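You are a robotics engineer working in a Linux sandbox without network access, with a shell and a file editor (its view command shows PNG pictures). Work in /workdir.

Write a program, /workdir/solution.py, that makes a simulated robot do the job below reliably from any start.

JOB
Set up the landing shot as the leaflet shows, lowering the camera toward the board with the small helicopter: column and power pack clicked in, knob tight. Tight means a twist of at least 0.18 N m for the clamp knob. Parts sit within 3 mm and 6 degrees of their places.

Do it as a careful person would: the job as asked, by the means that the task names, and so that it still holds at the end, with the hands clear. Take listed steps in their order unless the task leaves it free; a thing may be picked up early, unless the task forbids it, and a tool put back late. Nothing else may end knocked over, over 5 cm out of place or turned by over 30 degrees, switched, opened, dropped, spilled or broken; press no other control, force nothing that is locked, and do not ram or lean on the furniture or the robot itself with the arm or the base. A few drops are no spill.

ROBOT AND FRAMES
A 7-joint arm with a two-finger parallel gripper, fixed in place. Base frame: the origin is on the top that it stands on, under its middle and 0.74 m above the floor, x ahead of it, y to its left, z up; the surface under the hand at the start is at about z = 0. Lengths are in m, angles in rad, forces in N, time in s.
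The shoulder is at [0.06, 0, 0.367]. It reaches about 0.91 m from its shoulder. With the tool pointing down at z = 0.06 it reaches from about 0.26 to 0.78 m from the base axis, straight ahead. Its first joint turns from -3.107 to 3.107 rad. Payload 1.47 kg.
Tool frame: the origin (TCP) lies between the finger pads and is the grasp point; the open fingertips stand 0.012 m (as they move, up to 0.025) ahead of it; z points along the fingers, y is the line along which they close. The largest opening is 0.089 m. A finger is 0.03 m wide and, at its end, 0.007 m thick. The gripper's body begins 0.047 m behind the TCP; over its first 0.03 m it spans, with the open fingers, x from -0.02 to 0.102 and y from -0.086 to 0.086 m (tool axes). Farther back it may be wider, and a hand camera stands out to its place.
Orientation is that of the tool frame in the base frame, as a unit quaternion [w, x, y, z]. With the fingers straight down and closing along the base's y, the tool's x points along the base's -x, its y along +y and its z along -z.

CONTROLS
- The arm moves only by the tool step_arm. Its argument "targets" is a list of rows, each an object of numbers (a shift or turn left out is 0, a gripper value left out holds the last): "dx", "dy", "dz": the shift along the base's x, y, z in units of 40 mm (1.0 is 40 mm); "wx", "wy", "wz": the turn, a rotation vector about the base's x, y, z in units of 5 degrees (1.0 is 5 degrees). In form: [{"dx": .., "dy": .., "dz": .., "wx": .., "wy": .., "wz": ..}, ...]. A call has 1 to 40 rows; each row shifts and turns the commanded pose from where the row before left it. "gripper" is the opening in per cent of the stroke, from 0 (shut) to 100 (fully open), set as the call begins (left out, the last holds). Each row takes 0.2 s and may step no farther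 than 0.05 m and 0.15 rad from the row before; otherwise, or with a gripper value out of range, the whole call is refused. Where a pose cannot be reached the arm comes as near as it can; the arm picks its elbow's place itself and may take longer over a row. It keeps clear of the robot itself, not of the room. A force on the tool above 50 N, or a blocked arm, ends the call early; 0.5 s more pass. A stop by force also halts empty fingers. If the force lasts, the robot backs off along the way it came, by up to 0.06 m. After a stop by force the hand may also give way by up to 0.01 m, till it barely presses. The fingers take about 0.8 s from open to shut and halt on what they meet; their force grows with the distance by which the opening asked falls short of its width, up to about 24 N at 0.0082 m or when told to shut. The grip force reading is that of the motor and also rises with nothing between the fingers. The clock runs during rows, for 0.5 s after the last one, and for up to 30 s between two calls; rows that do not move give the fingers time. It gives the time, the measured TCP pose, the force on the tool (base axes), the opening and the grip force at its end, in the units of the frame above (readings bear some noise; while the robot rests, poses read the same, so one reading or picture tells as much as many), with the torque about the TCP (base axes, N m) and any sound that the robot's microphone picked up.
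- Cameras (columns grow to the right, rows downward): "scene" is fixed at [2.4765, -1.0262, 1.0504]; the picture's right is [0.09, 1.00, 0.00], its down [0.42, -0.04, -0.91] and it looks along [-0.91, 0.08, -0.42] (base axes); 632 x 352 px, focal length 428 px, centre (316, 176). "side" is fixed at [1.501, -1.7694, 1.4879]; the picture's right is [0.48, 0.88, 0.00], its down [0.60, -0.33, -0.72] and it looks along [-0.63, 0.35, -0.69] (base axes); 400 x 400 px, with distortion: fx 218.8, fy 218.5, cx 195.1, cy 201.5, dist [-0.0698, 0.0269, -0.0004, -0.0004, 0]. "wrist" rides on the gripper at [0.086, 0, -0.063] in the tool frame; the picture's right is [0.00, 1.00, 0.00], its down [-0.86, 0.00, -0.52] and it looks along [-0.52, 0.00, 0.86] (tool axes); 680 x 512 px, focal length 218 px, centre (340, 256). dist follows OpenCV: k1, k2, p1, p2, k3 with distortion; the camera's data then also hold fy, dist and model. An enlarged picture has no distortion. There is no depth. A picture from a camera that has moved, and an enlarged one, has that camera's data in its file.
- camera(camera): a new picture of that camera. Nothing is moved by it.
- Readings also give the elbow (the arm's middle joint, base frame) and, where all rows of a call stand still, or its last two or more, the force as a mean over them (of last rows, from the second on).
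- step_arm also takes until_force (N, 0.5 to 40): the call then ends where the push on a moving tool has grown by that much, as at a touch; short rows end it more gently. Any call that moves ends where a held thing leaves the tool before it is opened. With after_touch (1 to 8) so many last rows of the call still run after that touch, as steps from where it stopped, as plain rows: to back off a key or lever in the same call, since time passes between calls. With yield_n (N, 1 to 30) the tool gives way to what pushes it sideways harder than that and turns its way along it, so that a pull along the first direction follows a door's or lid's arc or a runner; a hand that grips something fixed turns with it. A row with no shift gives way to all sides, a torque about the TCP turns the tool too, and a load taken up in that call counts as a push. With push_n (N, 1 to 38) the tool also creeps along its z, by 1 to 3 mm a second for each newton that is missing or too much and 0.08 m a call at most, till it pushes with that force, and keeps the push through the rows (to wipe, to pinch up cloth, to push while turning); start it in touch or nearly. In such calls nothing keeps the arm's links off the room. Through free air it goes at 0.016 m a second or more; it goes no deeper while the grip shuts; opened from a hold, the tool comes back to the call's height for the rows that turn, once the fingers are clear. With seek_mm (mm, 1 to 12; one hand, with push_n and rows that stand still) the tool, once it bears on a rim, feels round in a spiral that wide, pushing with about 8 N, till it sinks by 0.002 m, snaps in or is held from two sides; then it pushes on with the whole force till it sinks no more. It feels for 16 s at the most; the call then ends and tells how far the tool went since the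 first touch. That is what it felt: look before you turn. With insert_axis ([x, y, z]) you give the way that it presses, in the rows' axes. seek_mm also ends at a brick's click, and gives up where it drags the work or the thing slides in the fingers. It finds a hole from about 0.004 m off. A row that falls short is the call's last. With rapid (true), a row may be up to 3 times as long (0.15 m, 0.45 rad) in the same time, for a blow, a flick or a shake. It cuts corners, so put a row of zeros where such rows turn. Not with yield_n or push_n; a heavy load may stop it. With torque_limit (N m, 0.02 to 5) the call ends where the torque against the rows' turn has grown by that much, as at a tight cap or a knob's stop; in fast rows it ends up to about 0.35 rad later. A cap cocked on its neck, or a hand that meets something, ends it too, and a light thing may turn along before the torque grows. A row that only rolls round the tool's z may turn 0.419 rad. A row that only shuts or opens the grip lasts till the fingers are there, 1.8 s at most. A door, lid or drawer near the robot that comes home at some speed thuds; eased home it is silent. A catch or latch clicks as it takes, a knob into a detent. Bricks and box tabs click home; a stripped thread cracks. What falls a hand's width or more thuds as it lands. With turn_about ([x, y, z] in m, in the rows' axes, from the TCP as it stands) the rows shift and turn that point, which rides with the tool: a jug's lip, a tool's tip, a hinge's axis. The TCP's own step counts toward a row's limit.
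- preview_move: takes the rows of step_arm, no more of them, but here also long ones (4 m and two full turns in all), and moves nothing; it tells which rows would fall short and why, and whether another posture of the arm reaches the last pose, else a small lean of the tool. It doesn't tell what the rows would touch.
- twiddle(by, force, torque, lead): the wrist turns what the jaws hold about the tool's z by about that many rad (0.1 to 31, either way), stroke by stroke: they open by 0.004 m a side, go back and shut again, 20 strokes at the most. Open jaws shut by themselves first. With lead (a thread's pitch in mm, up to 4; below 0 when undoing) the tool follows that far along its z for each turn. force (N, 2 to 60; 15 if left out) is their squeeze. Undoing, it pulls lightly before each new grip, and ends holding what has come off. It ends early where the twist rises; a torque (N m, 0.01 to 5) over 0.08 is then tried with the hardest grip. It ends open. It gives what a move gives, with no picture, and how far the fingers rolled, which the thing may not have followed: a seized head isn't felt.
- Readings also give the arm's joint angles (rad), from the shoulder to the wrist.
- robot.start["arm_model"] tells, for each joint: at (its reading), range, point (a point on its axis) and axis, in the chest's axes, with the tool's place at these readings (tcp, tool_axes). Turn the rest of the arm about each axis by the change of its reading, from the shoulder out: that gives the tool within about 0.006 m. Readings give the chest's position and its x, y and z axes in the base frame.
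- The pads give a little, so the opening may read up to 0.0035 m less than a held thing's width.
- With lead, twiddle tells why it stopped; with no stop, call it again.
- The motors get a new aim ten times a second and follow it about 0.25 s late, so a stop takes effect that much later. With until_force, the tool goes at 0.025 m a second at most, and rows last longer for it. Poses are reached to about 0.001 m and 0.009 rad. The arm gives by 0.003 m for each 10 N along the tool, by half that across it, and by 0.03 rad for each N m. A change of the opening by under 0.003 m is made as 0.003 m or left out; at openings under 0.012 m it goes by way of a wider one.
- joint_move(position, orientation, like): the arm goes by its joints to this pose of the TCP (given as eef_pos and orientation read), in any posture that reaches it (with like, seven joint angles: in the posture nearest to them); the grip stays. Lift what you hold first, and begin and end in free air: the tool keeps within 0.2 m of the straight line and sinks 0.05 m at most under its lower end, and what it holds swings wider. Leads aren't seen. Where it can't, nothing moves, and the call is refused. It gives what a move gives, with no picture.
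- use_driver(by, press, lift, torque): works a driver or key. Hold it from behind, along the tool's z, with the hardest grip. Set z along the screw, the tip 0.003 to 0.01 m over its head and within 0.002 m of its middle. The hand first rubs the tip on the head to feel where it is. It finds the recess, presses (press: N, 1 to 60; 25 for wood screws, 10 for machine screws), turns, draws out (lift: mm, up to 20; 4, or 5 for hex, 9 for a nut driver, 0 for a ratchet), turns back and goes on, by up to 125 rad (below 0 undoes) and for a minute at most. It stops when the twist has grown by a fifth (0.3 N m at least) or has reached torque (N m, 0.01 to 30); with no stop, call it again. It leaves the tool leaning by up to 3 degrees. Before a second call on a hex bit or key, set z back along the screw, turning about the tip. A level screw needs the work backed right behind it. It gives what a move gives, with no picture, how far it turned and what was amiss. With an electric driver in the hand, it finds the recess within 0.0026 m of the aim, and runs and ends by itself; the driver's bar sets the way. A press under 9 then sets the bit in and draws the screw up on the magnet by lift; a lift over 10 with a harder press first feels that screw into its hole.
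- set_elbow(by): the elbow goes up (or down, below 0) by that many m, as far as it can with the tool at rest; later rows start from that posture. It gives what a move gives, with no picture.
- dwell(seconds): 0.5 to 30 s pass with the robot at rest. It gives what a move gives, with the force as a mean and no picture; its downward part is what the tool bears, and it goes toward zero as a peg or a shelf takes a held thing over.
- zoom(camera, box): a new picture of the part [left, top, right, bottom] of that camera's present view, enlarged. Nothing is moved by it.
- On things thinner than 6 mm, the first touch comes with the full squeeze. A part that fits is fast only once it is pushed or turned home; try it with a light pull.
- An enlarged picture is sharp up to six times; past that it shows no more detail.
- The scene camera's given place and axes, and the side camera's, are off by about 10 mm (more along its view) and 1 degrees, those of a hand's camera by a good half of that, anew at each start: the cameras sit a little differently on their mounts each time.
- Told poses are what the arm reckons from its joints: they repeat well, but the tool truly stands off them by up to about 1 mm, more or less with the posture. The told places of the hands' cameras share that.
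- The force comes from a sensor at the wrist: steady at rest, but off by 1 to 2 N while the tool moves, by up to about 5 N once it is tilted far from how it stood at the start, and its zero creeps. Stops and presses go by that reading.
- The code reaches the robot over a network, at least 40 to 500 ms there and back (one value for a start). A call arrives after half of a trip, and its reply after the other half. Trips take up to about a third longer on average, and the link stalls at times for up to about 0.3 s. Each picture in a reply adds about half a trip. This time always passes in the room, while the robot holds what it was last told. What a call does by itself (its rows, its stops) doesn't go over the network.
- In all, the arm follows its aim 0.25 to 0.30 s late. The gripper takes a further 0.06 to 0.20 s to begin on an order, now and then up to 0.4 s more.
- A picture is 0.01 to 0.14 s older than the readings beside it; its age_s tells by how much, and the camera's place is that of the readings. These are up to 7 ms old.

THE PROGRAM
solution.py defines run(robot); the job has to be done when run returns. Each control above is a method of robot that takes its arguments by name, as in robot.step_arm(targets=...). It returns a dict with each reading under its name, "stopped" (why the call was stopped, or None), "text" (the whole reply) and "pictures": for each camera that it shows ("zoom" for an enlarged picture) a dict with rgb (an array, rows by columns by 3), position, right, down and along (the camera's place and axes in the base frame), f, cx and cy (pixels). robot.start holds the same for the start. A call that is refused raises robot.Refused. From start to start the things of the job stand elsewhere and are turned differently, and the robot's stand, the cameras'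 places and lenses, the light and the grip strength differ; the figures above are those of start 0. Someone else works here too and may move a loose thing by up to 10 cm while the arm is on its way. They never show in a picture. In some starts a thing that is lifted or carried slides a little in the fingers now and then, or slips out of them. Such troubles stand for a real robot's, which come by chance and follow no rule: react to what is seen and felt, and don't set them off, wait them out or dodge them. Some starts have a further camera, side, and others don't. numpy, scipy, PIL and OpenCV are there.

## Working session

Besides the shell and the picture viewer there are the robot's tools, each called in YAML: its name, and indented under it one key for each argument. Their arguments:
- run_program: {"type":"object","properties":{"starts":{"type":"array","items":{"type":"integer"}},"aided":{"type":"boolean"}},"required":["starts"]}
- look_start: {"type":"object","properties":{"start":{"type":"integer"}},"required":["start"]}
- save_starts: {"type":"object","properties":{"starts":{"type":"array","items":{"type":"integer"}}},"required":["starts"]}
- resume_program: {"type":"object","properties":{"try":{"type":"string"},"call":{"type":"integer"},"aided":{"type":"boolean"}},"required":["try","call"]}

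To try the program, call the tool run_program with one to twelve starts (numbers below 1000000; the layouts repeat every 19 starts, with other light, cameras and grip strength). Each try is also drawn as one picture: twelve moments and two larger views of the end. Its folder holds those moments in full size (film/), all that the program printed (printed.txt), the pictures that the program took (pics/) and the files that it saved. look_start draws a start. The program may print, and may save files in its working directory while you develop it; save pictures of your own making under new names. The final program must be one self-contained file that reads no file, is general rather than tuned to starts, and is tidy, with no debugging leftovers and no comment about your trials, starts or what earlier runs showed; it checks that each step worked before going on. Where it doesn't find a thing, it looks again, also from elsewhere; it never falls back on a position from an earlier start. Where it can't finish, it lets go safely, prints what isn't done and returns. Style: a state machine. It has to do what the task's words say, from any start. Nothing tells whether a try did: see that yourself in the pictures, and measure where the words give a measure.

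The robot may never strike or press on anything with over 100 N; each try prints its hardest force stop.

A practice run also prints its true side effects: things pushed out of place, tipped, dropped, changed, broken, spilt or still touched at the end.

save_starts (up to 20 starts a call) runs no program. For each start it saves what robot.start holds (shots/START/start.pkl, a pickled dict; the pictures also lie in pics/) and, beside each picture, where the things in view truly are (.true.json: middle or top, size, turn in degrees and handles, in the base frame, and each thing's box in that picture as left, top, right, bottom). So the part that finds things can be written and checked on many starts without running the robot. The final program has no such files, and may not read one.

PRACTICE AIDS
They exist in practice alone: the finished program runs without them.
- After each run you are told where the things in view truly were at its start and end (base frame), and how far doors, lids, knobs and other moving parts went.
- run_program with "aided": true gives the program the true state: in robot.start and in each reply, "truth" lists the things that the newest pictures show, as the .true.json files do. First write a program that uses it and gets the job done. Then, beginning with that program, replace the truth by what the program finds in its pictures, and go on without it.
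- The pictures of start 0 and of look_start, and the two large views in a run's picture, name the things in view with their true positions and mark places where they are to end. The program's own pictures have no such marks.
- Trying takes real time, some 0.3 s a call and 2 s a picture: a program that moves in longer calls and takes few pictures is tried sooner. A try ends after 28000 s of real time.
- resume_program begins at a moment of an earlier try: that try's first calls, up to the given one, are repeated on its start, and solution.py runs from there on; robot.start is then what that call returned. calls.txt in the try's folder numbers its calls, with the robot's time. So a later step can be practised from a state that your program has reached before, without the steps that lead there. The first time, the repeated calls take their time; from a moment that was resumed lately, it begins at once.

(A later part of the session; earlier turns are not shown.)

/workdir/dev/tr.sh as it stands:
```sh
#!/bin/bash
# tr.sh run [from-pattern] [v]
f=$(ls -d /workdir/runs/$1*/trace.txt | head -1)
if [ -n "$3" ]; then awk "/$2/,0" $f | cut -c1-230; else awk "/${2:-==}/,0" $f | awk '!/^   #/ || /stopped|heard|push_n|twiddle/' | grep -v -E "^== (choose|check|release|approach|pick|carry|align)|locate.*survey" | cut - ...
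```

```bash
cd /workdir && cat src/00_head.py src/20_parts.py; cat dev/log.py
```

```text
"""Build the landing shot rig with the hand camera and the wrist force sensor.

The board calibrates the camera. Each part is found by fitting its model to the pictures, picked
with a grasp that is clear both where it lies and where it goes (or turned on the table first),
measured in the hand, seated by feel and checked. The states are the methods of Job.
"""
import collections
import copy
import itertools

import cv2
import numpy as np
from scipy.optimize import least_squares
from scipy.spatial import ConvexHull
from scipy.spatial.transform import Rotation as Rot

UP = np.array([0., 0., 1.])


class Trouble(Exception):
    """A step did not go as planned."""


class Refusal(Trouble):
    """The robot would not take a call, and has not moved."""


# ------------------------------------------------------------------ frames
def frame(R=None, p=(0, 0, 0)):
    T = np.eye(4)
    T[:3, 3] = p
    if R is not None:
        T[:3, :3] = R
    return T


def turn(*w):
    return Rot.from_rotvec(w).as_matrix()


def shift(x, y, z):
    return frame(None, (x, y, z))


def flat(x, y, yaw, z=0.):
    return frame(turn(0, 0, yaw), (x, y, z))


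def twist(x):
    return frame(turn(*x[3:6]), x[:3])


def inv(T):
    return frame(T[:3, :3].T, -T[:3, :3].T @ T[:3, 3])


def apply(T, points):
    """Points carried by one pose, or by each of a stack of poses."""
    points = np.asarray(points)
    moved = points @ np.swapaxes(T[..., :3, :3], -1, -2)
    return moved + (T[..., None, :3, 3] if points.ndim > 1 else T[..., :3, 3])


def rotation_between(A, B):
    return Rot.from_matrix(B[:3, :3] @ A[:3, :3].T).as_rotvec()


def yaw_of(T):
    return np.arctan2(T[1, 0] - T[0, 1], T[0, 0] + T[1, 1])


def levelled(T):
    return flat(*T[:2, 3], yaw_of(T), T[2, 3])


def norm(v, axis=-1):
    return np.linalg.norm(v, axis=axis)


def unit(v):
    return v / (norm(v)[..., None] + 1e-15)



# --------------------------------------------------------------- the parts
ROUND = 24


class Grip:
    """Two opposite faces for the pads, given in mm: the closing axis, their distance and points between them."""

    def __init__(self, axis, width, points, share=0.3):
        self.axis, self.width, self.share = np.array(axis, float), width / 1000, share
        self.points = np.array(points) / 1000


def patch(xs, ys, zs):
    """A grid of points over these three spans."""
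    return list(itertools.product(*(np.linspace(a, b, 1 + int((b - a) / 2.5)) for a, b in (xs, ys, zs))))


class Part:
    """A part's model and what the leaflet asks of it.

    Its frame is at the middle of its foot. It sits at the offset seat from the part that bears it (or
    from the board), goes in by depth, looks the same in folds turns about its z and has its weight (N)
    at balance. Lengths are given in mm.
    """

    def __init__(self, name, shape, boxes, grips, colour, seat, depth, folds, weight, balance, bearer=None, blur=0.2):
        self.name, self.shape, self.boxes, self.grips, self.colour = name, shape, boxes, grips, colour
        self.seat, self.depth, self.bearer = shift(*np.array(seat) / 1000), depth / 1000, bearer
        self.folds, self.weight, self.balance = folds, weight, np.array(balance) / 1000
        self.twins = np.array([flat(0, 0, 2 * np.pi * k / folds) for k in range(folds)])
        cells = np.unique(np.round(shape.points / 0.008), axis=0, return_index=True)[1]
        self.spheres = np.column_stack([shape.points[cells], np.full(len(cells), 0.002)])
        self.stances, self.blur = self.find_stances(), blur / 1000

    def find_stances(self):
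        """The poses in which it can rest on a table, over its balance point: upright, then the steadiest."""
        v, found = self.shape.v - self.balance, []
        for normal in np.unique(np.round(ConvexHull(v).equations[:, :3], 4), axis=0):
            R = Rot.align_vectors([-UP], [normal])[0].as_matrix()
            points = v @ R.T
            foot = ConvexHull(points[points[:, 2] < points[:, 2].min() + 0.0004, :2], qhull_options='QJ')
            margin = -foot.equations[:, 2].max()
            if margin > 0.001:
                found.append((margin + (normal[2] < -0.999), normal, frame(R, (0, 0, -points[:, 2].min()))))
        kept = []
        for _, normal, stance in sorted(found, key=lambda entry: -entry[0]):
            if all((self.twins[:, :3, :3] @ normal @ other[2, :3]).min() > -0.96 for other in kept):
                kept.append(stance @ shift(*-self.balance))
        return kept

    def turned_like(self, T, like):
        """Of the poses that look the same as T, the one nearest to like."""
        yaw, step = yaw_of(inv(T) @ like), 2 * np.pi / self.folds
        return T @ flat(0, 0, yaw if self.folds == ROUND else step * round(yaw / step))


def boulder(name, corners, colour, crater):
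    """A boulder is gripped where its outermost points face each other, with the pads well past the highest pair."""
    shape, grips = Shape(lump(corners, core=(0, 0, 14)), crease=3), []
    points, margin = 1000 * shape.points, 3.5 * np.vstack([np.eye(3), -np.eye(3)])
    for rise, count in ((0, 9), (0.5, 6), (-0.5, 6), (1.1, 3), (-1.1, 3), (np.pi / 2, 1)):
        for axis in (turn(0, 0, k * np.pi / count) @ turn(0, rise, 0)[:, 0] for k in range(count)):
            along = points @ axis
            near, far = points[along < along.min() + 1.5], points[along > along.max() - 1.5]
            pairs = np.array(list(itertools.product(near, far)))
            pairs = pairs[unit(pairs[:, 1] - pairs[:, 0]) @ axis > 0.97]
            if len(pairs):
                pair = pairs[pairs[..., 2].min(1).argmax()]
                grips.append(Grip(axis, np.ptp(along) - 1, pair.mean(0) + margin, 0.95))
    boxes = [box(*np.ptp(points[:, :2], axis=0), 0, points[:, 2].max())]
    return Part(name, shape, boxes, grips, colour, (*crater, GROUND), 7, 1, 0.8, (0, 0, 13))


def helicopter_shape():
    solids = [block(27.4, 27.4, 15, 40), post(4.8, 40, 65, n=12), block(29.5, 29.5, 65, 69.5)]
    for a, b in itertools.product((-1, 1), repeat=2):
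        solids += [post(3.4, 0, 4, 24.1 * a, 24.1 * b, 12), rod((24.1 * a, 24.1 * b, 4), (17 * a, 17 * b, 35), 1.5)]
    blade = [(x, side * y, z) for x, y in ((5, 3.5), (20.6, 6.6), (62.7, 2.4)) for side in (-1, 1) for z in (-0.6, 0.6)]
    solids += [turned(lump(blade), 0, 0, yaw + half, to=(0, 0, z))
               for yaw, z in ((0.175, 48.8), (-0.175, 57.7)) for half in (0, np.pi)]
    return Shape(*solids, spacing=3., crease=1.)


def camera_shape():
    profile = [(44 - 6 * (1 - np.sin(a)), 3 * (1 - np.cos(a))) for a in np.arange(4) * np.pi / 6]
    rings = [(side, 33 + z) for side, z in profile] + [(side, 67 - z) for side, z in profile[::-1]]
    rim = [(38, 28, 67), (38, 28, 75), (33.6, 23.6, 75), (30.6, 20.6, 73.5), (30.6, 20.6, 67)]
    return Shape(post(13.8, 0, 33), loft([rounded_square(side, max(side / 2 - 19, 0.2), z) for side, z in rings]),
                 loft([square(*ring) for ring in rim], hollow=True))


X, Y = (1, 0, 0), (0, 1, 0)
BLACK_BOULDER = boulder('black boulder', [
    (-5.7, -13.3, 0), (18.9, 0.4, 0), (1, -17.2, 0.4), (6.8, 10.3, 0.5), (17.5, -3.6, 0.5), (18.5, -3.1, 0.7),
    (-9.6, 13.2, 0.8), (17, 3.4, 1.3), (-1.1, -17.6, 1.9), (7.3, 10.9, 2.3), (-10, -10.3, 3.1), (-8.7, -12.5, 3.5),
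    (-3.1, -16.9, 3.7), (-13, -5.2, 4), (-13.9, -8, 5.2), (-1.1, -18.5, 5.7), (19.5, 4.3, 6.7), (-16.3, 6, 6.8),
    (-16.5, 7.6, 8.1), (-18.5, -4.2, 8.7), (-4.8, -17.5, 9.2), (-15.1, -12.1, 10.1), (-20, 1.4, 10.5),
    (1.3, -18.6, 10.8), (-20.1, -6.9, 11), (-0.1, -18.8, 11), (-5.6, 15.1, 13.7), (-11.8, -16.3, 14.5),
    (-15.1, -14.1, 15.4), (-21.3, -8.5, 16), (-9.3, -17.6, 16.8), (-13.2, -14.8, 16.9), (-19.1, -10.6, 17.3),
    (-2.4, -18.4, 17.4), (-20.6, -6.7, 17.5), (-6.3, -16.6, 19.4), (5.4, -17.1, 20.5), (-3.6, 17.4, 20.8),
    (-17.4, 5.3, 21.8), (10, 16.3, 22.5), (-1.3, 17.5, 22.7), (5.6, -15.8, 23.1), (9.5, -14.2, 23.3), (-5, 16.7, 23.4),
    (20.5, 10.2, 24.4), (17.7, 11.3, 25.2), (6.8, 15.9, 25.4), (11.4, -12.5, 25.4), (20.6, 8.9, 25.5),
    (-10.8, 11.2, 25.6), (18.3, 8.8, 26.9), (17.7, -7, 27.2), (18.5, 2.8, 29), (3.1, 11.5, 29.1), (18, -3.2, 30),
    (10.3, 8.1, 30.6)], 'dark', BLACK_CRATER)
WHITE_BOULDER = boulder('white boulder', [
    (-2.7, -4, 0), (2.2, 11.7, 0), (9.4, 10.6, 0), (4.8, 11.4, 0.4), (14.4, 6.3, 0.5), (19.2, -6.5, 0.5),
    (11.8, -13.2, 0.6), (11.6, 10, 0.7), (-17.2, 10.3, 0.8), (5.4, 14.1, 0.8), (14.5, -12.2, 0.8), (-12.8, -11, 0.9),
    (21, -1.9, 1), (15.3, 7.2, 1.5), (-5.1, -9.3, 3), (-19, 11.8, 4.3), (21.4, 1.5, 4.3), (-11.9, -13.9, 4.6),
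    (21.2, 1.5, 4.7), (20.1, -7.2, 5.5), (9.7, 17.2, 5.6), (2.6, 16, 5.8), (3.7, 17.3, 6.3), (19, 5.3, 6.8),
    (-1.8, -18.2, 8.4), (-14.6, -10.4, 8.6), (3.4, -19, 9), (15.6, 15.7, 10.6), (13.6, -15.1, 11.1),
    (-16.8, 16.4, 12.2), (-20.8, 13.7, 13.3), (16.9, 14.8, 14.2), (-13.8, -8.2, 14.5), (-18.7, 16.1, 14.6),
    (17, -10.8, 15.7), (-16.8, -2.6, 15.8), (17.7, -9.5, 16.9), (17, -8.2, 19), (14.4, 8.6, 22.3), (14.2, 11.4, 22.5),
    (-19.6, 12.3, 23.3), (3, -12.1, 23.7), (12.1, 9.6, 24.2), (-18.2, 10.5, 25.3), (13.1, -5.5, 26.6),
    (-6.6, 11.6, 27), (-16.7, 11.6, 27.1), (-6.5, 11.3, 27.3), (13.6, -0.3, 27.5), (-10.9, 5.4, 27.7),
    (-13.4, 9, 28.1), (12.1, -4.7, 28.1), (-10.6, 9.1, 28.2), (1.7, -8.5, 28.4), (-6.2, 1.6, 29.9), (3.3, -6.1, 30.8)], 'pale', WHITE_CRATER)
HELICOPTER = Part(
    'helicopter', helicopter_shape(),
    [box(55, 55, 0, 14), box(48, 48, 14, 26), box(42, 42, 26, 40), box(127, 27, 47, 59), box(29.5, 29.5, 40, 69.5)],
    [Grip(Y, 29.5, patch((-14, 14), (0, 0), (65, 69)), 0.7), Grip(X, 29.5, patch((0, 0), (-14, 14), (65, 69)), 0.7)],
    'dark', (*LANDING_RING, GROUND), 7, 2, 0.8, (0, 0, 35))
COLUMN = Part(
    'column', Shape(loft([square(33, 33, 0), square(36, 36, 1.5), square(36, 36, 43)]), block(22, 22, 43, 140),
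                    block(14, 14, 140, 155), post(3.9, 155, 172, n=16)),
    [box(36, 36, 0, 43), box(22, 22, 43, 140), box(14, 14, 140, 172)],
    [Grip(X, 22, patch((0, 0), (-10, 10), (48, 138)), 0.6), Grip(X, 36, patch((0, 0), (-17, 17), (3, 42)), 0.2)],
    'pale', (*SOCKET, GROUND), 41, 4, 3.2, (0, 0, 57))
BRACKET = Part(
    'bracket', Shape(loft([square(s, s, z) for s, z in ((28.6, 0), (28.6, 18), (14.6, 18), (14.6, 0))], hollow=True),
                     block(17.7, 65.3, 0, 18, 0, -46.95),
                     tube([(27, 0), (27, 18), (22.5, 18), (20.4, 16), (20.4, 0)], 0, -105)),
    [box(28.6, 28.6, 0, 18), box(17.7, 70, 0, 18, 0, -47), drum(27, 0, 18, 0, -105)],
    [Grip(X, 28.6, patch((0, 0), (-14, 14), (1, 17))), Grip(X, 17.7, patch((0, 0), (-76, -16), (1, 17))),
     *(Grip(turn(0, 0, yaw)[:, 0], 54, patch((0, 0), (-105, -105), (1, 17)), 0.5) for yaw in (-0.65, 0, 0.65))],
    'blue', (0, 0, 140), 32, 1, 0.6, (0, -58, 9), COLUMN)
KNOB = Part(
    'knob', Shape(tube([(16, 0), (16, 18), (4.3, 18), (4.3, 0)])), [drum(16, 0, 18)],
    [Grip(X, 32, patch((0, 0), (0, 0), (1, 17)), 0.5), Grip(UP, 18, patch((-11, 11), (-11, 11), (9, 9)))],
    'red', (0, 0, 18), 14, ROUND, 0.4, (0, 0, 9), BRACKET)
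LAMP = Part(
    'lamp', Shape(tube([(19.5, 0), (19.5, 22.5), (26, 22.5), (26, 34), (16.45, 34), (14.4, 32.4), (14.4, 0)])),
    [drum(19.5, 0, 22), drum(26, 22, 34)],
    [Grip(X, 52, patch((0, 0), (0, 0), (23.5, 33.5)), 0.4), Grip(X, 39, patch((0, 0), (0, 0), (1, 22)), 0.5)],
    'pale', (0, -105, -4), 22, ROUND, 0.3, (0, 0, 22), BRACKET)
CAMERA = Part(
    'camera', camera_shape(), [drum(13.8, 0, 33), box(44, 44, 33, 67), box(38, 28, 67, 75)],
    [Grip(X, 44, patch((0, 0), (-19, 19), (36, 64))), Grip(Y, 44, patch((-19, 19), (0, 0), (36, 64)))],
    'dark', (0, 0, 2), 32, 2, 0.9, (0, 0, 42), LAMP)
PACK = Part(
    'power pack', Shape(loft([square(27, 17, 0), square(30, 20, 1.5), square(30, 20, 26)]), spacing=1.2),
    [box(30, 20, 0, 26)],
    [Grip(X, 30, patch((0, 0), (-9, 9), (2, 25))), Grip(Y, 20, patch((-14, 14), (0, 0), (2, 25))),
     Grip(UP, 26, patch((-13, 13), (-8, 8), (13, 13)))],
    'yellow', (0, 0, 66.5), 8.5, 2, 0.3, (0, 0, 13), CAMERA)
BOULDERS = [BLACK_BOULDER, WHITE_BOULDER]
SCENERY = [*BOULDERS, HELICOPTER]
PARTS = [*SCENERY, COLUMN, BRACKET, KNOB, LAMP, CAMERA, PACK]


# ---- dev logging
import pickle, time, functools, io, sys, traceback
np.set_printoptions(precision=1,suppress=True,linewidth=200)
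DEV=dict(resume=None,stop=None,calls=0,t=0,truth={},n=0,state='')
NAMES={'black boulder':BLACK_BOULDER,'white boulder':WHITE_BOULDER,'small helicopter':HELICOPTER,'column':COLUMN,'camera bracket':BRACKET,'clamp knob':KNOB,'ring lamp':LAMP,'descent camera':CAMERA,'power pack':PACK}
_trace=open('trace.txt','w')
def log(*a): print(*a,file=_trace,flush=True)
def mm(v): return np.round(1000*np.asarray(v),1)
def dg(v): return np.round(np.degrees(v),1)
_call=Arm.call
def _c(self,control,**k):
    DEV['calls']+=1
    try: r=_call(self,control,**k)
    except Trouble as e: DEV['calls']-=1; log('   REFUSED',e,str(k)[:400],'from',self.q.tolist()); raise
    if control=='joint_move': log('   #%d'%DEV['calls'],'swing',mm(r['eef_pos']),np.round(r['joint angles'],2).tolist(),'off',round(np.abs(np.array(r['joint angles'])-k['like']).max(),2))
    tr=r.get('truth')
    if tr:
        for t in (tr['things'] if isinstance(tr,dict) else tr):
            if t['name'] in NAMES: DEV['truth'][NAMES[t['name']]]=t
    if 'time_s' in r: DEV['t']=r['time_s']
    if 'eef_pos' in r and control not in('joint_move',) or r.get('stopped'):
        rows=k.get('targets',[]); tot=[40*sum(x.get(a,0) for x in rows) for a in('dx','dy','dz')]
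        opt={a:(round(b,3) if isinstance(b,float) else b) for a,b in k.items() if a not in('targets','position','orientation','like')}
        known=('time_s','eef_pos','orientation','contact_force','ft_torque','width','finger_force','joint angles','elbow','chest','joints allow','mean force','truth')
        extra=' | '.join(l for l in r['text'].split('\n') if not l.startswith(known))[:400].replace('the force on the tool changed by as much as was asked; the commanded pose now lies on the row\'s line, as far along as the tool got','touch')
        log('   #%d'%DEV['calls'],control,len(rows),np.array(tot),opt or '','->',mm(r['eef_pos']),'F',np.array(r.get('mean force',r['contact_force'])),'T',mm(r['ft_torque']),'w',mm(r['width']),extra)
    return r
Arm.call=_c
def draw(view,bodies,others=()):
    im=view.rgb.copy()
    for shape,T in bodies:
        idx=view.visible_edges(shape,T,[b for b in list(bodies)+list(others) if b[0] is not shape])
        for u,v in view.project(apply(T,shape.points[idx])): cv2.circle(im,(int(u*16),int(v*16)),16,(255,0,255),-1,cv2.LINE_AA,4)
    return im
_look=Arm.look
def _l(self,*a,**k):
    v=_look(self,*a,**k); DEV['n']+=1; DEV['view']=v; DEV['drawn']=[]
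    v.name='v%03d_%s'%(DEV['n'],DEV['state'])
    pickle.dump(dict(png=cv2.imencode('.jpg',v.rgb,[1,97])[1],f=v.f,cx=v.c[0]+.5,cy=v.c[1]+.5,tool=v.tool,mount=self.mount,width=self.width,tone=v.tone,truth=list(DEV['truth'].values())),open(v.name+'.pkl','wb'))
    return v
Arm.look=_l
def overlay(shape,T):
    v=DEV['view']; DEV['drawn'].append((shape,T)); cv2.imwrite(v.name+'.jpg',draw(v,DEV['drawn'])[...,::-1])
_fit=fit
def fit(*a,**k):
    r=_fit(*a,**k); DEV['fit']=r; DEV.setdefault('sup',[]).append(round(r[1],2)); return r
_locate=locate
def locate(part,*a,**k):
    T,r=_locate(part,*a,**k); t=DEV['truth'].get(part)
    log('  locate',DEV['view'].name,part.name,round(r,2),'' if T is None or not t else 'err %s %s'%(mm(apply(T,part.shape.middle)-t['centre']),dg(yaw_of(flat(0,0,-np.radians(t['yaw']))@T)) if t['tilt']<5 else ''))
    if r>LIKELY: overlay(part.shape,T)
    return T,r
_mh=Spotter.measure_held
def _m(self,view,*a,**k):
    p=self.pilot; old=p.arm.pose@p.in_hand; DEV['sup']=[]
    try: r=_mh(self,view,*a,**k)
    finally:
        new=p.arm.pose@p.in_hand; t=DEV['truth'].get(p.held)
        log('  held',view.name,'sup',DEV['sup'][0],max(DEV['sup']),len(DEV['sup']),'change',mm(new[:3,3]-old[:3,3]),dg(rotation_between(old,new)),'' if not t else 'err %s %s'%(mm(apply(new,p.held.shape.middle)-t['centre']),dg(yaw_of(flat(0,0,-np.radians(t['yaw']))@new)) if t['tilt']<5 else ''))
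        overlay(p.held.shape,new)
    return r
Spotter.measure_held=_m
_ms=Spotter.measure_seat
def _s(self,part,view,*a,**k):
    old=self.scene.home(part)
    try: r=_ms(self,part,view,*a,**k)
    finally: overlay(BOARD_CLOSE if part.bearer is None else part.bearer.shape,DEV['fit'][0])
    log('  seat',view.name,'sup',DEV['sup'][-1],'' if r is None else 'change %s %s'%(mm(r[:3,3]-old[:3,3]),dg(rotation_between(old,r))[2]))
    return r
Spotter.measure_seat=_s
_mp=Spotter.measure_placed
def _p(self,parts,*a,**k):
    DEV['sup']=[]; r=_mp(self,parts,*a,**k); sc=self.scene
    for p,s in zip(parts,DEV['sup'][-len(parts):]):
        t=DEV['truth'].get(p); T=sc.parts.get(p)
        if T is None or p.bearer not in (None,*sc.parts): log('  placed',p.name,s,'LOST'); continue
        h=sc.home(p)
        log('  placed',p.name,s,'off',mm(T[:3,3]-h[:3,3]),dg(rotation_between(h,T)),'' if not t else 'err %s %s tilt %s'%(mm(apply(T,p.shape.middle)-t['centre']),dg(yaw_of(flat(0,0,-np.radians(t['yaw']))@T)),t['tilt']))
    if T is not None: overlay(p.shape,T)
    return r
Spotter.measure_placed=_p
_lo=Pilot.lower
def _lw(self,*a,**k):
    r=_lo(self,*a,**k); log('  left',mm(r)); return r
Pilot.lower=_lw
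class _P(pickle.Pickler):
    def persistent_id(s,o): return o.name if isinstance(o,Part) else None
class _U(pickle.Unpickler):
    def persistent_load(s,n): return next(p for p in PARTS if p.name==n)
def _state(job):
    return dict(job={k:v for k,v in vars(job).items() if k not in('robot','scene','pilot','arm','spotter','grasps')},scene=vars(job.scene),
        pilot={k:v for k,v in vars(job.pilot).items() if k not in('arm','planner','scene')},arm=dict(mount=job.arm.mount,tone=job.arm.tone,focal=job.arm.focal,clicks=job.arm.clicks,q=job.arm.q,aim=job.arm.aim,pose=job.arm.pose,width=job.arm.width))
class Halt(BaseException): pass
def _wrap(f):
    @functools.wraps(f)
    def g(job):
        part=job.part.name.replace(' ','-') if job.part else ''
        DEV['state']=f.__name__+'_'+part
        _P(open('s%03d_%s.pk'%(DEV['calls'],DEV['state']),'wb')).dump(_state(job))
        log('==',DEV['state'],'t',DEV['t'],'call',DEV['calls'],'cpu',round(time.process_time()))
        if DEV['stop'] and DEV['state'].startswith(DEV['stop']): raise Halt
        try: return f(job)
        except Trouble as e: log('  TROUBLE',e); raise
    return g
for _n in 'find_board calibrate find_leaflet survey choose approach pick carry set_down align seat click tighten press release check inspect recover give_up'.split():
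    if hasattr(Job,_n): setattr(Job,_n,_wrap(getattr(Job,_n)))
def run(robot):
    job=Job(robot); state=job.find_board
    if DEV['resume']:
        name,data=DEV['resume']; import base64,zlib
        s=_U(io.BytesIO(zlib.decompress(base64.b64decode(data)))).load()
        vars(job).update(s['job']); vars(job.scene).update(s['scene']); vars(job.pilot).update(s['pilot']); vars(job.arm).update({k:v for k,v in s['arm'].items() if k not in('q','pose','width','aim') or k=='aim' and norm(v[:3,3]-job.arm.pose[:3,3])<.002})
        DEV['calls']=int(name[1:].split('_')[0]); state=getattr(job,'_'.join(name.split('_')[1:-1]))
    try: job.run(state)
    except Halt: print('halted')
    except Exception: log(traceback.format_exc()); raise
    print('end t',DEV['t'],'calls',DEV['calls'],'cpu',round(time.process_time()),'troubles',job.troubles)
```

```bash
cd /workdir && dev/tr.sh 026_start3 | cut -c1-170; cat runs/026_start3/printed.txt | tail
```

```text
== find_board_ t 0 call 0 cpu 3
== calibrate_ t 0 call 1 cpu 4
== find_leaflet_ t 25.4 call 15 cpu 8
== survey_ t 29.2 call 17 cpu 8
  locate v028_approach_black-boulder black boulder 0.72 err [ 0.1 -0.4  0.1] 0.3
  locate v029_pick_black-boulder black boulder 0.71 err [ 0.3 -0.1  0.1] 0.3
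  held v030_carry_black-boulder sup 0.85 0.86 2 change [-0.7  0.7  0.1] [0.5 0.2 0.7] err [ 0.8 -0.1  0.4] 1.0
   REFUSED it found no way there; nothing moved {'position': [0.4586109008736451, 0.2424802227642774, 0.18789206811471798], 'orientation': [0.23172948048642125, -0.565396
   REFUSED it found no way there; nothing moved {'position': [0.4586109008736451, 0.2424802227642774, 0.18789206811471798], 'orientation': [0.23172948048642125, -0.565396
  held v031_align_black-boulder sup 0.83 0.86 2 change [0. 0. 0.] [0.2 0.4 1. ] err [-0.2  0.6  0.2] 1.3
  seat v031_align_black-boulder sup 0.68 change [-0.2  1.3 -0.1] -0.0
  held v032_align_black-boulder sup 0.82 0.85 2 change [-0.  -0.1  0.1] [-0. -0.  0.] err [0.6 0.3 0.2] 1.4
  seat v032_align_black-boulder sup 0.71 change [-0.1  1.5 -0.1] 0.1
== seat_black-boulder t 86.8 call 63 cpu 29
   #64 step_arm 11 [  0.   0. -20.] {'until_force': 3} -> [333.9 154.3  59.9] F [ 0.  -0.2 -0.6] T [-10.   0.   0.] w 35.6 stopped in row 10: touch
  left 0.7
  seat v033_check_black-boulder sup 0.78 change [-0.2  2.2 -0.1] 0.0
  seat v034_check_black-boulder sup 0.73 change [ 0.2  1.5 -0.1] 0.1
  placed black boulder 0.87 off [-0.8 -0.7  0.7] [-0.9  0.2 -1.1] err [ 0.1 -1.   1. ] 0.2 tilt 0
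  locate v036_approach_white-boulder white boulder 0.71 err [ 1.2 -1.   0.4] 0.1
  locate v037_pick_white-boulder white boulder 0.75 err [ 1.2 -1.2  0.5] 0.1
  held v038_carry_white-boulder sup 0.07 0.6 13 change [ 1.4  3.  -7.1] [-1.3  0.7 16.8] err [-0.1 -2.2 -1.1] 
   REFUSED it found no way there; nothing moved {'position': [0.47790784289104715, 0.10141555994667512, 0.13655376680669035], 'orientation': [0.0333516858072994, 0.816018
  held v039_align_white-boulder sup 0.66 0.7 2 change [0.2 0.1 0.2] [-0.1 -0.1  1.2] err [-2.7 -0.7 -1.3] 
  seat v039_align_white-boulder sup 0.71 change [-0.5 -0.4 -0.1] -0.0
  held v040_align_white-boulder sup 0.69 0.73 2 change [-0.1  0.5  0.7] [ 1.9  2.2 -0.1] err [-2.1 -0.1 -0.8] 
  seat v040_align_white-boulder sup 0.65 change [-0.3  0.1 -0.2] 0.1
  held v041_align_white-boulder sup 0.7 0.78 2 change [-0.1  0.6  0.1] [ 3.1  1.8 -0.7] err [-1.4 -2.  -0.2] 
  seat v041_align_white-boulder sup 0.66 change [-0.1 -0.5  0. ] 0.1
  held v042_align_white-boulder sup 0.8 0.81 2 change [0. 0. 0.] [ 0.2  0.2 -0.1] err [-0.7 -0.7 -0.6] 
  seat v042_align_white-boulder sup 0.69 change [-0.3 -0.2 -0.4] -0.0
== seat_white-boulder t 131.7 call 96 cpu 31
   #97 step_arm 11 [  0.    0.  -20.1] {'until_force': 3} -> [498.6 208.9  62.3] F [-0.1  0.4  0.3] T [-40.  20. -10.] w 34.3 stopped in row 10: touch
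  left 0.5
  seat v043_check_white-boulder sup 0.75 change [ 0.1 -0.3 -0.4] -0.1
  seat v044_check_white-boulder sup 0.8 change [-0.2 -0.7 -0.2] -0.1
  placed white boulder 0.79 off [ 1.5 -0.6  0.4] [ 0.4 -0.  -2.6] err [-0.4 -0.5  0.8] -0.3 tilt 0
  locate v046_approach_helicopter helicopter 0.58 err [-0.3  0.3 -0.3] -180.0
  locate v047_pick_helicopter helicopter 0.58 err [-0.1 -0.2 -0.3] 179.8
   #113 step_arm 12 [-14.2  -1.7 -53.2] {'until_force': 5} -> [252.9 186.2  82.7] F [-0.5  0.4  2.1] T [ 40. -20.  20.] w 51.5 stopped in row 12: touch
   #114 step_arm 2 [-0.7 -1.  -3.2] {'until_force': 5} -> [253.6 185.7  82.8] F [-0.2 -0.2  1.9] T [ 70. -20.  10.] w 51.2 stopped in row 2: touch
  TROUBLE the hand met something
== recover_helicopter t 158.6 call 114 cpu 33
== survey_helicopter t 162.6 call 116 cpu 33
  locate v049_approach_helicopter helicopter 0.66 err [-0.4  0.1 -0.3] -179.1
  locate v050_pick_helicopter helicopter 0.67 err [-0.6  0.2 -0.2] -179.3
  held v051_carry_helicopter sup 0.22 0.69 13 change [  0.2 -12.1 -11. ] [-10.2   0.2  -0.1] err [-1.1 -0.4  0.5] 
  held v052_align_helicopter sup 0.67 0.68 2 change [ 3.9 -1.4 -0.8] [-0.9 -2.9  0.8] err [0.5 0.9 0.7] -179.7
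  seat v052_align_helicopter sup 0.78 change [-0.3  0.8 -0.1] -0.1
  held v053_align_helicopter sup 0.66 0.67 2 change [-0. -0.  0.] [ 0.  0. -0.] err [0.  0.9 0.7] 180.0
  seat v053_align_helicopter sup 0.81 change [-0.1  0.7  0. ] -0.0
== seat_helicopter t 182.2 call 133 cpu 35
   #134 step_arm 10 [  0.   0. -20.] {'until_force': 3} -> [419.7 165.6 111.5] F [0.1 0.4 0.5] T [-40. -30.  20.] w 29.9 stopped in row 10: touch
  left 0.6
  seat v054_check_helicopter sup 0.8 change [-0.2  0.9 -0.1] -0.2
  seat v055_check_helicopter sup 0.79 change [-0.   0.5  0.4] 0.1
  placed helicopter 0.67 off [-0.   0.4  0.2] [-0.1  0.1  0.1] err [ 0.1  0.  -0.1] 0.4 tilt 0
  locate v057_approach_column column 0.78 err [-0.4 -0.7  0.6] 
  locate v058_pick_column column 0.76 err [-0.3 -0.   1. ] 
  TROUBLE the fingers missed the column
== recover_column t 213.1 call 153 cpu 39
== survey_column t 218.2 call 156 cpu 39
  locate v060_approach_column column 0.77 err [ 0.4 -0.3  0.6] 
  locate v061_pick_column column 0.74 err [ 0.1 -0.3  0.5] 
  TROUBLE the fingers missed the column
== recover_column t 235.5 call 166 cpu 44
== survey_column t 240.6 call 169 cpu 44
  locate v063_approach_column column 0.75 err [-0.2  0.1  0.6] 
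  locate v064_pick_column column 0.61 err [0.3 0.3 1. ] 
  held v065_carry_column sup 0.76 0.76 2 change [ 0.  -0.2  0.2] [ 0.1 -0.1 -0. ] err [0.9 0.2 0.6] 
== set_down_column t 265.3 call 185 cpu 48
  held v066_set_down_column sup 0.79 0.79 2 change [ 0.  0. -0.] [ 0. -0. -0.] err [-0.2 -1.   1.1] 
   #188 step_arm 18 [  0.   0. -35.] {'until_force': 3} -> [ 430.6 -189.3   35. ] F [-0.3  1.5 -1.8] T [-250.    0. -100.] w 22.1 stopped in row 17: touch
  left 0.9
  locate v068_approach_column column 0.58 err [0.1 0.8 0.2] 
  locate v069_pick_column column 0.58 err [0.7 1.2 0.6] 
  held v070_carry_column sup 0.86 0.86 2 change [ 0.1 -0.2  0.1] [ 0.1 -0.   0.3] err [0.1 0.8 0.6] 
  held v071_align_column sup 0.73 0.8 13 change [-4.6 -0.4 -1.6] [-0.3  1.1  0.1] err [1.9 0.4 0.9] -89.8
  seat v071_align_column sup 0.78 change [ 1.7  0.8 -0.2] -0.0
  held v072_align_column sup 0.76 0.78 2 change [-0.   0.  -0.4] [0. 0. 0.] err [1.1 0.2 0.8] -89.8
  seat v072_align_column sup 0.77 change [ 1.1  0.5 -0.6] -0.1
== seat_column t 303.8 call 212 cpu 54
   #213 step_arm 27 [  0.    0.  -52.9] {'until_force': 5} -> [438.4 269.8 102.1] F [-1.1  0.5 -2. ] T [ -60. -230.   60.] w 22.1 stopped in row 26: touch
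  left 1.5
== press_column t 313.1 call 215 cpu 54
   #220 step_arm 9 [  0.    0.  -16.1] {'until_force': 4} -> [421.4 270.5 215.5] F [-0.5  0.2  0.9] T [-50. -50.  10.] w 0.0 stopped in row 9: touch
  left 0.5
   #221 step_arm 8 [0 0 0] {'push_n': 8} -> [422.2 271.2 215.2] F [-0.6 -0.2  7.4] T [-40. -20.  10.] w 0.0 
   #222 step_arm 8 [0 0 0] {'push_n': 11} -> [422.4 271.7 215.1] F [-0.9 -0.4 10.5] T [-80. -20.  10.] w 0.0 
   #223 step_arm 8 [0 0 0] {'push_n': 14} -> [422.9 271.8 215.2] F [-2.  -0.5 13.8] T [-90.  30.   0.] w 0.0 
   #224 step_arm 8 [0 0 0] {'push_n': 17} -> [422.9 271.8 215.2] F [-3.4 -1.3 16.8] T [-110.   40.    0.] w 0.0 
   #225 step_arm 8 [0 0 0] {'push_n': 20} -> [423.  271.9 215.1] F [-4.6 -2.2 19.7] T [-160.   60.   20.] w 0.0 
   #226 step_arm 8 [0 0 0] {'push_n': 23} -> [422.6 271.2 214.5] F [-6.  -4.7 22.7] T [-230.  130.    0.] w 0.0 heard: snap
  seat v073_check_column sup 0.83 change [ 0.3  1.1 -0.3] -0.1
  seat v074_check_column sup 0.8 change [0.7 0.4 0.2] 0.1
  placed column 0.68 off [0.  0.1 1.1] [ 0.1  0.1 -0.1] err [-0.3 -0.6  1.1] 0.2 tilt 0
  locate v076_approach_bracket bracket 0.74 err [-0.9  1.7  0.6] 0.0
  locate v077_pick_bracket bracket 0.74 err [-0.9  1.1  0.8] 0.1
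  held v078_carry_bracket sup 0.66 0.66 2 change [ 0.1  0.5 -0.4] [ 0.3 -0.   0.2] err [-0.5  1.8 -0. ] 0.3
  held v079_align_bracket sup 0.22 0.79 13 change [-0.1  3.6  0.4] [12.9  0.1  0. ] err [ 0.1 -0.4  1.5] 
  seat v079_align_bracket sup 0.75 change [ 0.4  0.4 -0. ] 0.1
  held v080_align_bracket sup 0.79 0.79 2 change [-0.  -0.2 -0. ] [-0.   0.1  0. ] err [ 0.4 -0.4  1.1] 0.3
  seat v080_align_bracket sup 0.73 change [ 0.1  0.1 -0.1] -0.1
== seat_bracket t 371.1 call 252 cpu 58
   #253 step_arm 23 [  0.   0. -45.] {'until_force': 5} -> [420.4 272.9 188.8] F [-0.9 -0.3  0.2] T [ 50. -40.  20.] w 28.3 stopped in row 23: touch
  left -0.2
  seat v081_check_bracket sup 0.67 change [ 0.1  1.1 -0.1] -0.0
  seat v082_check_bracket sup 0.56 change [ 1.3  0.3 -0.1] 0.0
  placed bracket 0.71 off [-0.4  0.6  0.5] [3.5 0.2 0.1] err [-0.2 -0.4  1.1] 0.3 tilt 4
  locate v084_approach_knob knob 0.83 err [-0.8 -0.   0. ] 65.9
  locate v085_pick_knob knob 0.83 err [-1.  0.  0.] 67.2
  held v086_carry_knob sup 0.82 0.84 2 change [-0.6 -0.1 -0.2] [-0.   0.8  0. ] err [-0.8 -0.   0.5] 66.1
  held v087_align_knob sup 0.78 0.8 2 change [0.2 0.1 0.1] [ 0.7 -1.1 -0. ] err [-1.7  0.4 -0.4] 66.3
  seat v087_align_knob sup 0.71 change [ 0.1  0.6 -0.3] 0.1
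  held v088_align_knob sup 0.8 0.82 2 change [0.1 0.  0. ] [ 0. -0. -0.] err [-1.2  0.   0.2] 66.2
  seat v088_align_knob sup 0.79 change [0.5 0.4 0.2] -0.0
== seat_knob t 416.8 call 279 cpu 69
   #280 step_arm 11 [  0.    0.  -20.1] {'until_force': 5} -> [419.7 269.8 215.7] F [-0.7  0.3  0.9] T [-60.  10.  20.] w 31.7 stopped in row 11: touch
  left -1.0
== tighten_knob t 419.5 call 280 cpu 69
   #281 twiddle 0 [0 0 0] {'by': 20, 'force': 15, 'torque': 0.26, 'lead': 1.25} -> [420.2 270.2 211.7] F [-0.3  0.5  0.3] T [-70. -20.   0.] w 47.6 fingers rolled: 18.326
   #282 twiddle 0 [0 0 0] {'by': 20, 'force': 15, 'torque': 0.26, 'lead': 1.25} -> [420.2 269.6 209.6] F [-0.5  0.2  0.6] T [-50. -40.  10.] w 47.3 fingers rolled: 15.708
   #283 twiddle 0 [0 0 0] {'by': 20, 'force': 15, 'torque': 0.26, 'lead': 1.25} -> [420.1 270.9 208.6] F [-0.6  0.1  0.5] T [-20. -70.   0.] w 47.3 fingers rolled: 3.595 
  seat v089_check_knob sup 0.63 change [ 0.7  0.6 -0.1] 0.1
  seat v090_check_knob sup 0.67 change [ 1.1  1.  -0.2] -0.9
  seat v091_check_knob sup 0.65 change [1.4 0.3 0. ] -0.2
  seat v092_check_knob sup 0.66 change [ 1.5  0.9 -0.2] -1.2
  placed bracket 0.75 off [-0.2  0.2  0.3] [ 0.2  0.3 -0.1] err [-0.2 -0.4  1.3] 0.1 tilt 0
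  placed knob 0.84 off [-0.7 -0.6 -0.6] [0.1 0.6 0.2] err [-0.8 -1.1  0.9] 141.3 tilt 0
  locate v094_approach_lamp lamp 0.77 err [-0.8  0.6  0.6] 119.6
  locate v095_pick_lamp lamp 0.78 err [-0.6  0.8  1. ] 111.3
  held v096_carry_lamp sup 0.68 0.68 2 change [-0.1  0.2 -0.3] [ 0.2  0.4 -0. ] err [-0.7  0.8  0.2] 112.6
  held v097_align_lamp sup 0.68 0.68 2 change [ 0.  -0.   0.1] [ 0. -0. -0.] err [-0.5  0.5  0.3] 112.1
  seat v097_align_lamp sup 0.74 change [-0.3  0.8 -0.2] 0.1
  held v098_align_lamp sup 0.7 0.7 2 change [ 0. -0.  0.] [-0. -0. -0.] err [-0.7  0.8  1. ] 112.1
  seat v098_align_lamp sup 0.71 change [-0.3  1.   0. ] 0.1
== seat_lamp t 616.7 call 309 cpu 74
   #310 step_arm 18 [  0.   0. -35.] {'until_force': 5} -> [419.7 165.6 204.2] F [-0.5  0.4  1.4] T [-70.   0. -10.] w 51.5 stopped in row 18: touch
  left -0.2
  seat v099_check_lamp sup 0.73 change [-0.1  1.7 -0.1] -0.5
  seat v100_check_lamp sup 0.75 change [0.8 0.7 0. ] 0.5
  placed lamp 0.76 off [ 0.3 -0.3 -1. ] [-0.8  0.  -0. ] err [ 0.2 -0.6  0.1] -157.9 tilt 0
  locate v102_approach_camera camera 0.58 err [-0.2  0.5 -0.3] -179.4
  locate v103_pick_camera camera 0.58 err [-0.1  0.4 -0. ] -179.3
  held v104_carry_camera sup 0.67 0.67 2 change [ 1.1 -0.   0.6] [ 0.  -0.3  0.2] err [-0.6  0.4  0.7] 179.8
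  held v105_align_camera sup 0.66 0.66 2 change [ 0.  -1.1  0.1] [-1.5 -0.  -0.1] err [-0.   0.2  1.5] 180.0
  seat v105_align_camera sup 0.79 change [-0.3  0.8  0.3] -0.0
  held v106_align_camera sup 0.67 0.67 2 change [-0.   1.2 -0.1] [1.6 0.1 0. ] err [-0.   0.6  1.3] 179.9
  seat v106_align_camera sup 0.71 change [0.1 0.9 0.4] -0.0
== seat_camera t 653.9 call 335 cpu 77
   #336 step_arm 23 [  0.   0. -45.] {'until_force': 5} -> [420.7 164.5 220.4] F [-1.  -0.1  1.4] T [-20. -70.  10.] w 43.9 stopped in row 23: touch
  left 0.9
  seat v107_check_camera sup 0.74 change [0.  0.4 0.2] 0.0
  seat v108_check_camera sup 0.77 change [-0.5 -0.4 -0.1] -0.0
  placed camera 0.65 off [ 0.8 -0.6  0.7] [-0.7 -0.4  0.1] err [-0.2 -0.9  0.3] -179.8 tilt 0
  locate v110_approach_power-pack power pack 1.2 err [-0.2 -0.5  1.1] 
  locate v111_pick_power-pack power pack 1.24 err [-0.4 -0.3  1.6] 
  held v112_carry_power-pack sup 0.92 0.93 2 change [ 0.1  0.  -0.2] [ 0.1 -0.   0. ] err [-0.1  0.2  1.1] 
   REFUSED it found no way there; nothing moved {'position': [0.5022528574556766, -0.25858883090989027, 0.26355473317752337], 'orientation': [0.19013256755081714, 0.27296
  held v113_align_power-pack sup 0.95 0.95 2 change [-0.1 -0.3 -0. ] [-0.1  0.   0. ] err [-0.8 -0.7  0.3] -179.8
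  seat v113_align_power-pack sup 0.65 change [ 0.1 -1.1 -0.2] -0.2
  held v114_align_power-pack sup 0.96 0.96 2 change [ 0.1 -0.  -0. ] [-0. -0. -0.] err [-0.7 -0.7  0.1] -179.8
  seat v114_align_power-pack sup 0.66 change [ 0.  -1.2 -0.2] -0.3
== seat_power-pack t 707.8 call 370 cpu 80
   #371 step_arm 10 [  0.   0. -18.] {'until_force': 5} -> [420.3 146.6 257.3] F [-2.2  3.8  3.2] T [-290.   10. -310.] w 29.9 stopped in row 9: touch
  left 2.4
== press_power-pack t 713.4 call 373 cpu 80
   #379 step_arm 7 [  0.    0.  -13.4] {'until_force': 4} -> [421.4 163.1 279.9] F [-0.8  0.1  1.8] T [-110.  -60.    0.] w 0.0 stopped in row 7: touch
  left 2.8
   #380 step_arm 8 [0 0 0] {'push_n': 8} -> [421.3 163.  278.7] F [-1.8 -1.   6.9] T [-140.  -20.    0.] w 0.0 
   #381 step_arm 8 [0 0 0] {'push_n': 11} -> [421.3 163.1 276.7] F [-2.4 -1.2  9.9] T [-180.   30.    0.] w 0.0 
   #382 step_arm 8 [0 0 0] {'push_n': 14} -> [421.6 163.1 272.1] F [-2.8 -1.4 11.9] T [-160.  100.    0.] w 0.0 heard: snap
  seat v115_check_power-pack sup 0.66 change [ 0.9  1.2 -0.1] -0.4
  seat v116_check_power-pack sup 0.63 change [ 0.9 -0.3 -0.6] -0.3
  placed power pack 0.9 off [-0.1  0.  -0.1] [-0.1 -0.1  0.1] err [-0.6 -0.5  1.2] -179.7 tilt 0
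== inspect_ t 736.9 call 388 cpu 81
  seat v117_inspect_ sup 0.77 change [ 0.7 -0.  -0.8] -0.1
  seat v118_inspect_ sup 0.77 change [ 0.6 -0.5 -0.1] -0.0
  seat v119_inspect_ sup 0.75 change [ 0.6 -0.4 -0.4] -0.1
  seat v120_inspect_ sup 0.83 change [ 0.8 -0.4 -0.3] 0.0
  seat v121_inspect_ sup 0.55 change [ 0.5 -0.8 -0.1] -0.0
  seat v122_inspect_ sup 0.64 change [ 0.3 -0.1 -0.4] 0.3
  seat v123_inspect_ sup 0.67 change [ 0.5 -0.4  0.2] -0.0
  seat v124_inspect_ sup 0.73 change [ 0.5 -0.6  0. ] 0.0
  seat v125_inspect_ sup 0.55 change [ 0.5 -0.3 -0.2] -0.8
  seat v126_inspect_ sup 0.75 change [-0.1 -0.2 -0.1] 0.1
  seat v127_inspect_ sup 0.72 change [-0.8 -0.2 -0.4] 0.0
  seat v128_inspect_ sup 0.76 change [-0.5 -0.2 -0.4] -0.0
  seat v129_inspect_ sup 0.79 change [-0.4 -0.3 -0.2] 0.0
  seat v130_inspect_ sup 0.61 change [-0.2 -0.4  0. ] -0.1
  seat v131_inspect_ sup 0.56 change [-0.8  0.4 -0.5] 0.1
  seat v132_inspect_ sup 0.68 change [-0.4  0.1  0. ] -0.0
  seat v133_inspect_ sup 0.7 change [-0.3 -0.3 -0.1] -0.0
  seat v134_inspect_ sup 0.58 change [ 0.1 -0.2 -0.8] -0.5
  seat v135_inspect_ sup 0.76 change [ 1.  -0.  -0.5] -0.1
  seat v136_inspect_ sup 0.82 change [ 1.  -0.3 -0. ] -0.1
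  seat v137_inspect_ sup 0.8 change [ 0.9 -0.  -0.5] -0.1
  seat v138_inspect_ sup 0.87 change [ 1.2 -0.2 -0.2] -0.1
  seat v139_inspect_ sup 0.52 change [ 0.9 -0.7  0.1] 0.1
  seat v140_inspect_ sup 0.65 change [ 0.9  0.4 -0.2] -0.1
  seat v141_inspect_ sup 0.72 change [0.8 0.3 0.1] -0.2
  seat v142_inspect_ sup 0.73 change [0.9 0.1 0.2] 0.0
  seat v143_inspect_ sup 0.6 change [ 0.9 -0.1 -0.6] -0.2
  placed black boulder 0.83 off [-0.9 -0.3  0.6] [ 0.3 -0.6 -1.4] err [-0.3 -0.9  0.9] -0.1 tilt 0
  placed white boulder 0.8 off [ 1.4 -0.4  0.5] [ 0.8 -0.1 -2.6] err [-0.5 -0.5  0.8] -0.3 tilt 0
  placed helicopter 0.67 off [-0.3  0.9  0.3] [0.2 0.  0.1] err [-0.2  0.3  0. ] 0.4 tilt 0
  placed column 0.7 off [0.  0.1 0.7] [-0.1 -0.2 -0. ] err [-0.8 -0.2  0.7] 0.3 tilt 0
  placed bracket 0.66 off [ 0.4  0.4 -0.4] [-0.4 -0.2 -0.2] err [-0.5  0.4  0.7] 0.1 tilt 0
  placed knob 0.72 off [-0.7 -0.3 -0.1] [0.5 0.4 0. ] err [-1.3  0.   0.3] 141.1 tilt 0
  placed lamp 0.79 off [ 0.4 -0.6 -0.7] [0.5 0.5 0. ] err [-0.8 -0.5  0.4] -157.9 tilt 0
  placed camera 0.61 off [ 0.4  0.5 -0.8] [ 0.3 -0.1 -0.3] err [-0.6 -0.1 -0.9] 179.8 tilt 0
  placed power pack 0.73 off [ 0.1 -0.2  0.9] [ 0.  -0.2  0.2] err [-0.6 -0.4  1. ] 180.0 tilt 0
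pick: the hand met something
pick: the fingers missed the column
pick: the fingers missed the column
The landing shot is set up.
end t 749.1 calls 418 cpu 84 troubles 3
```

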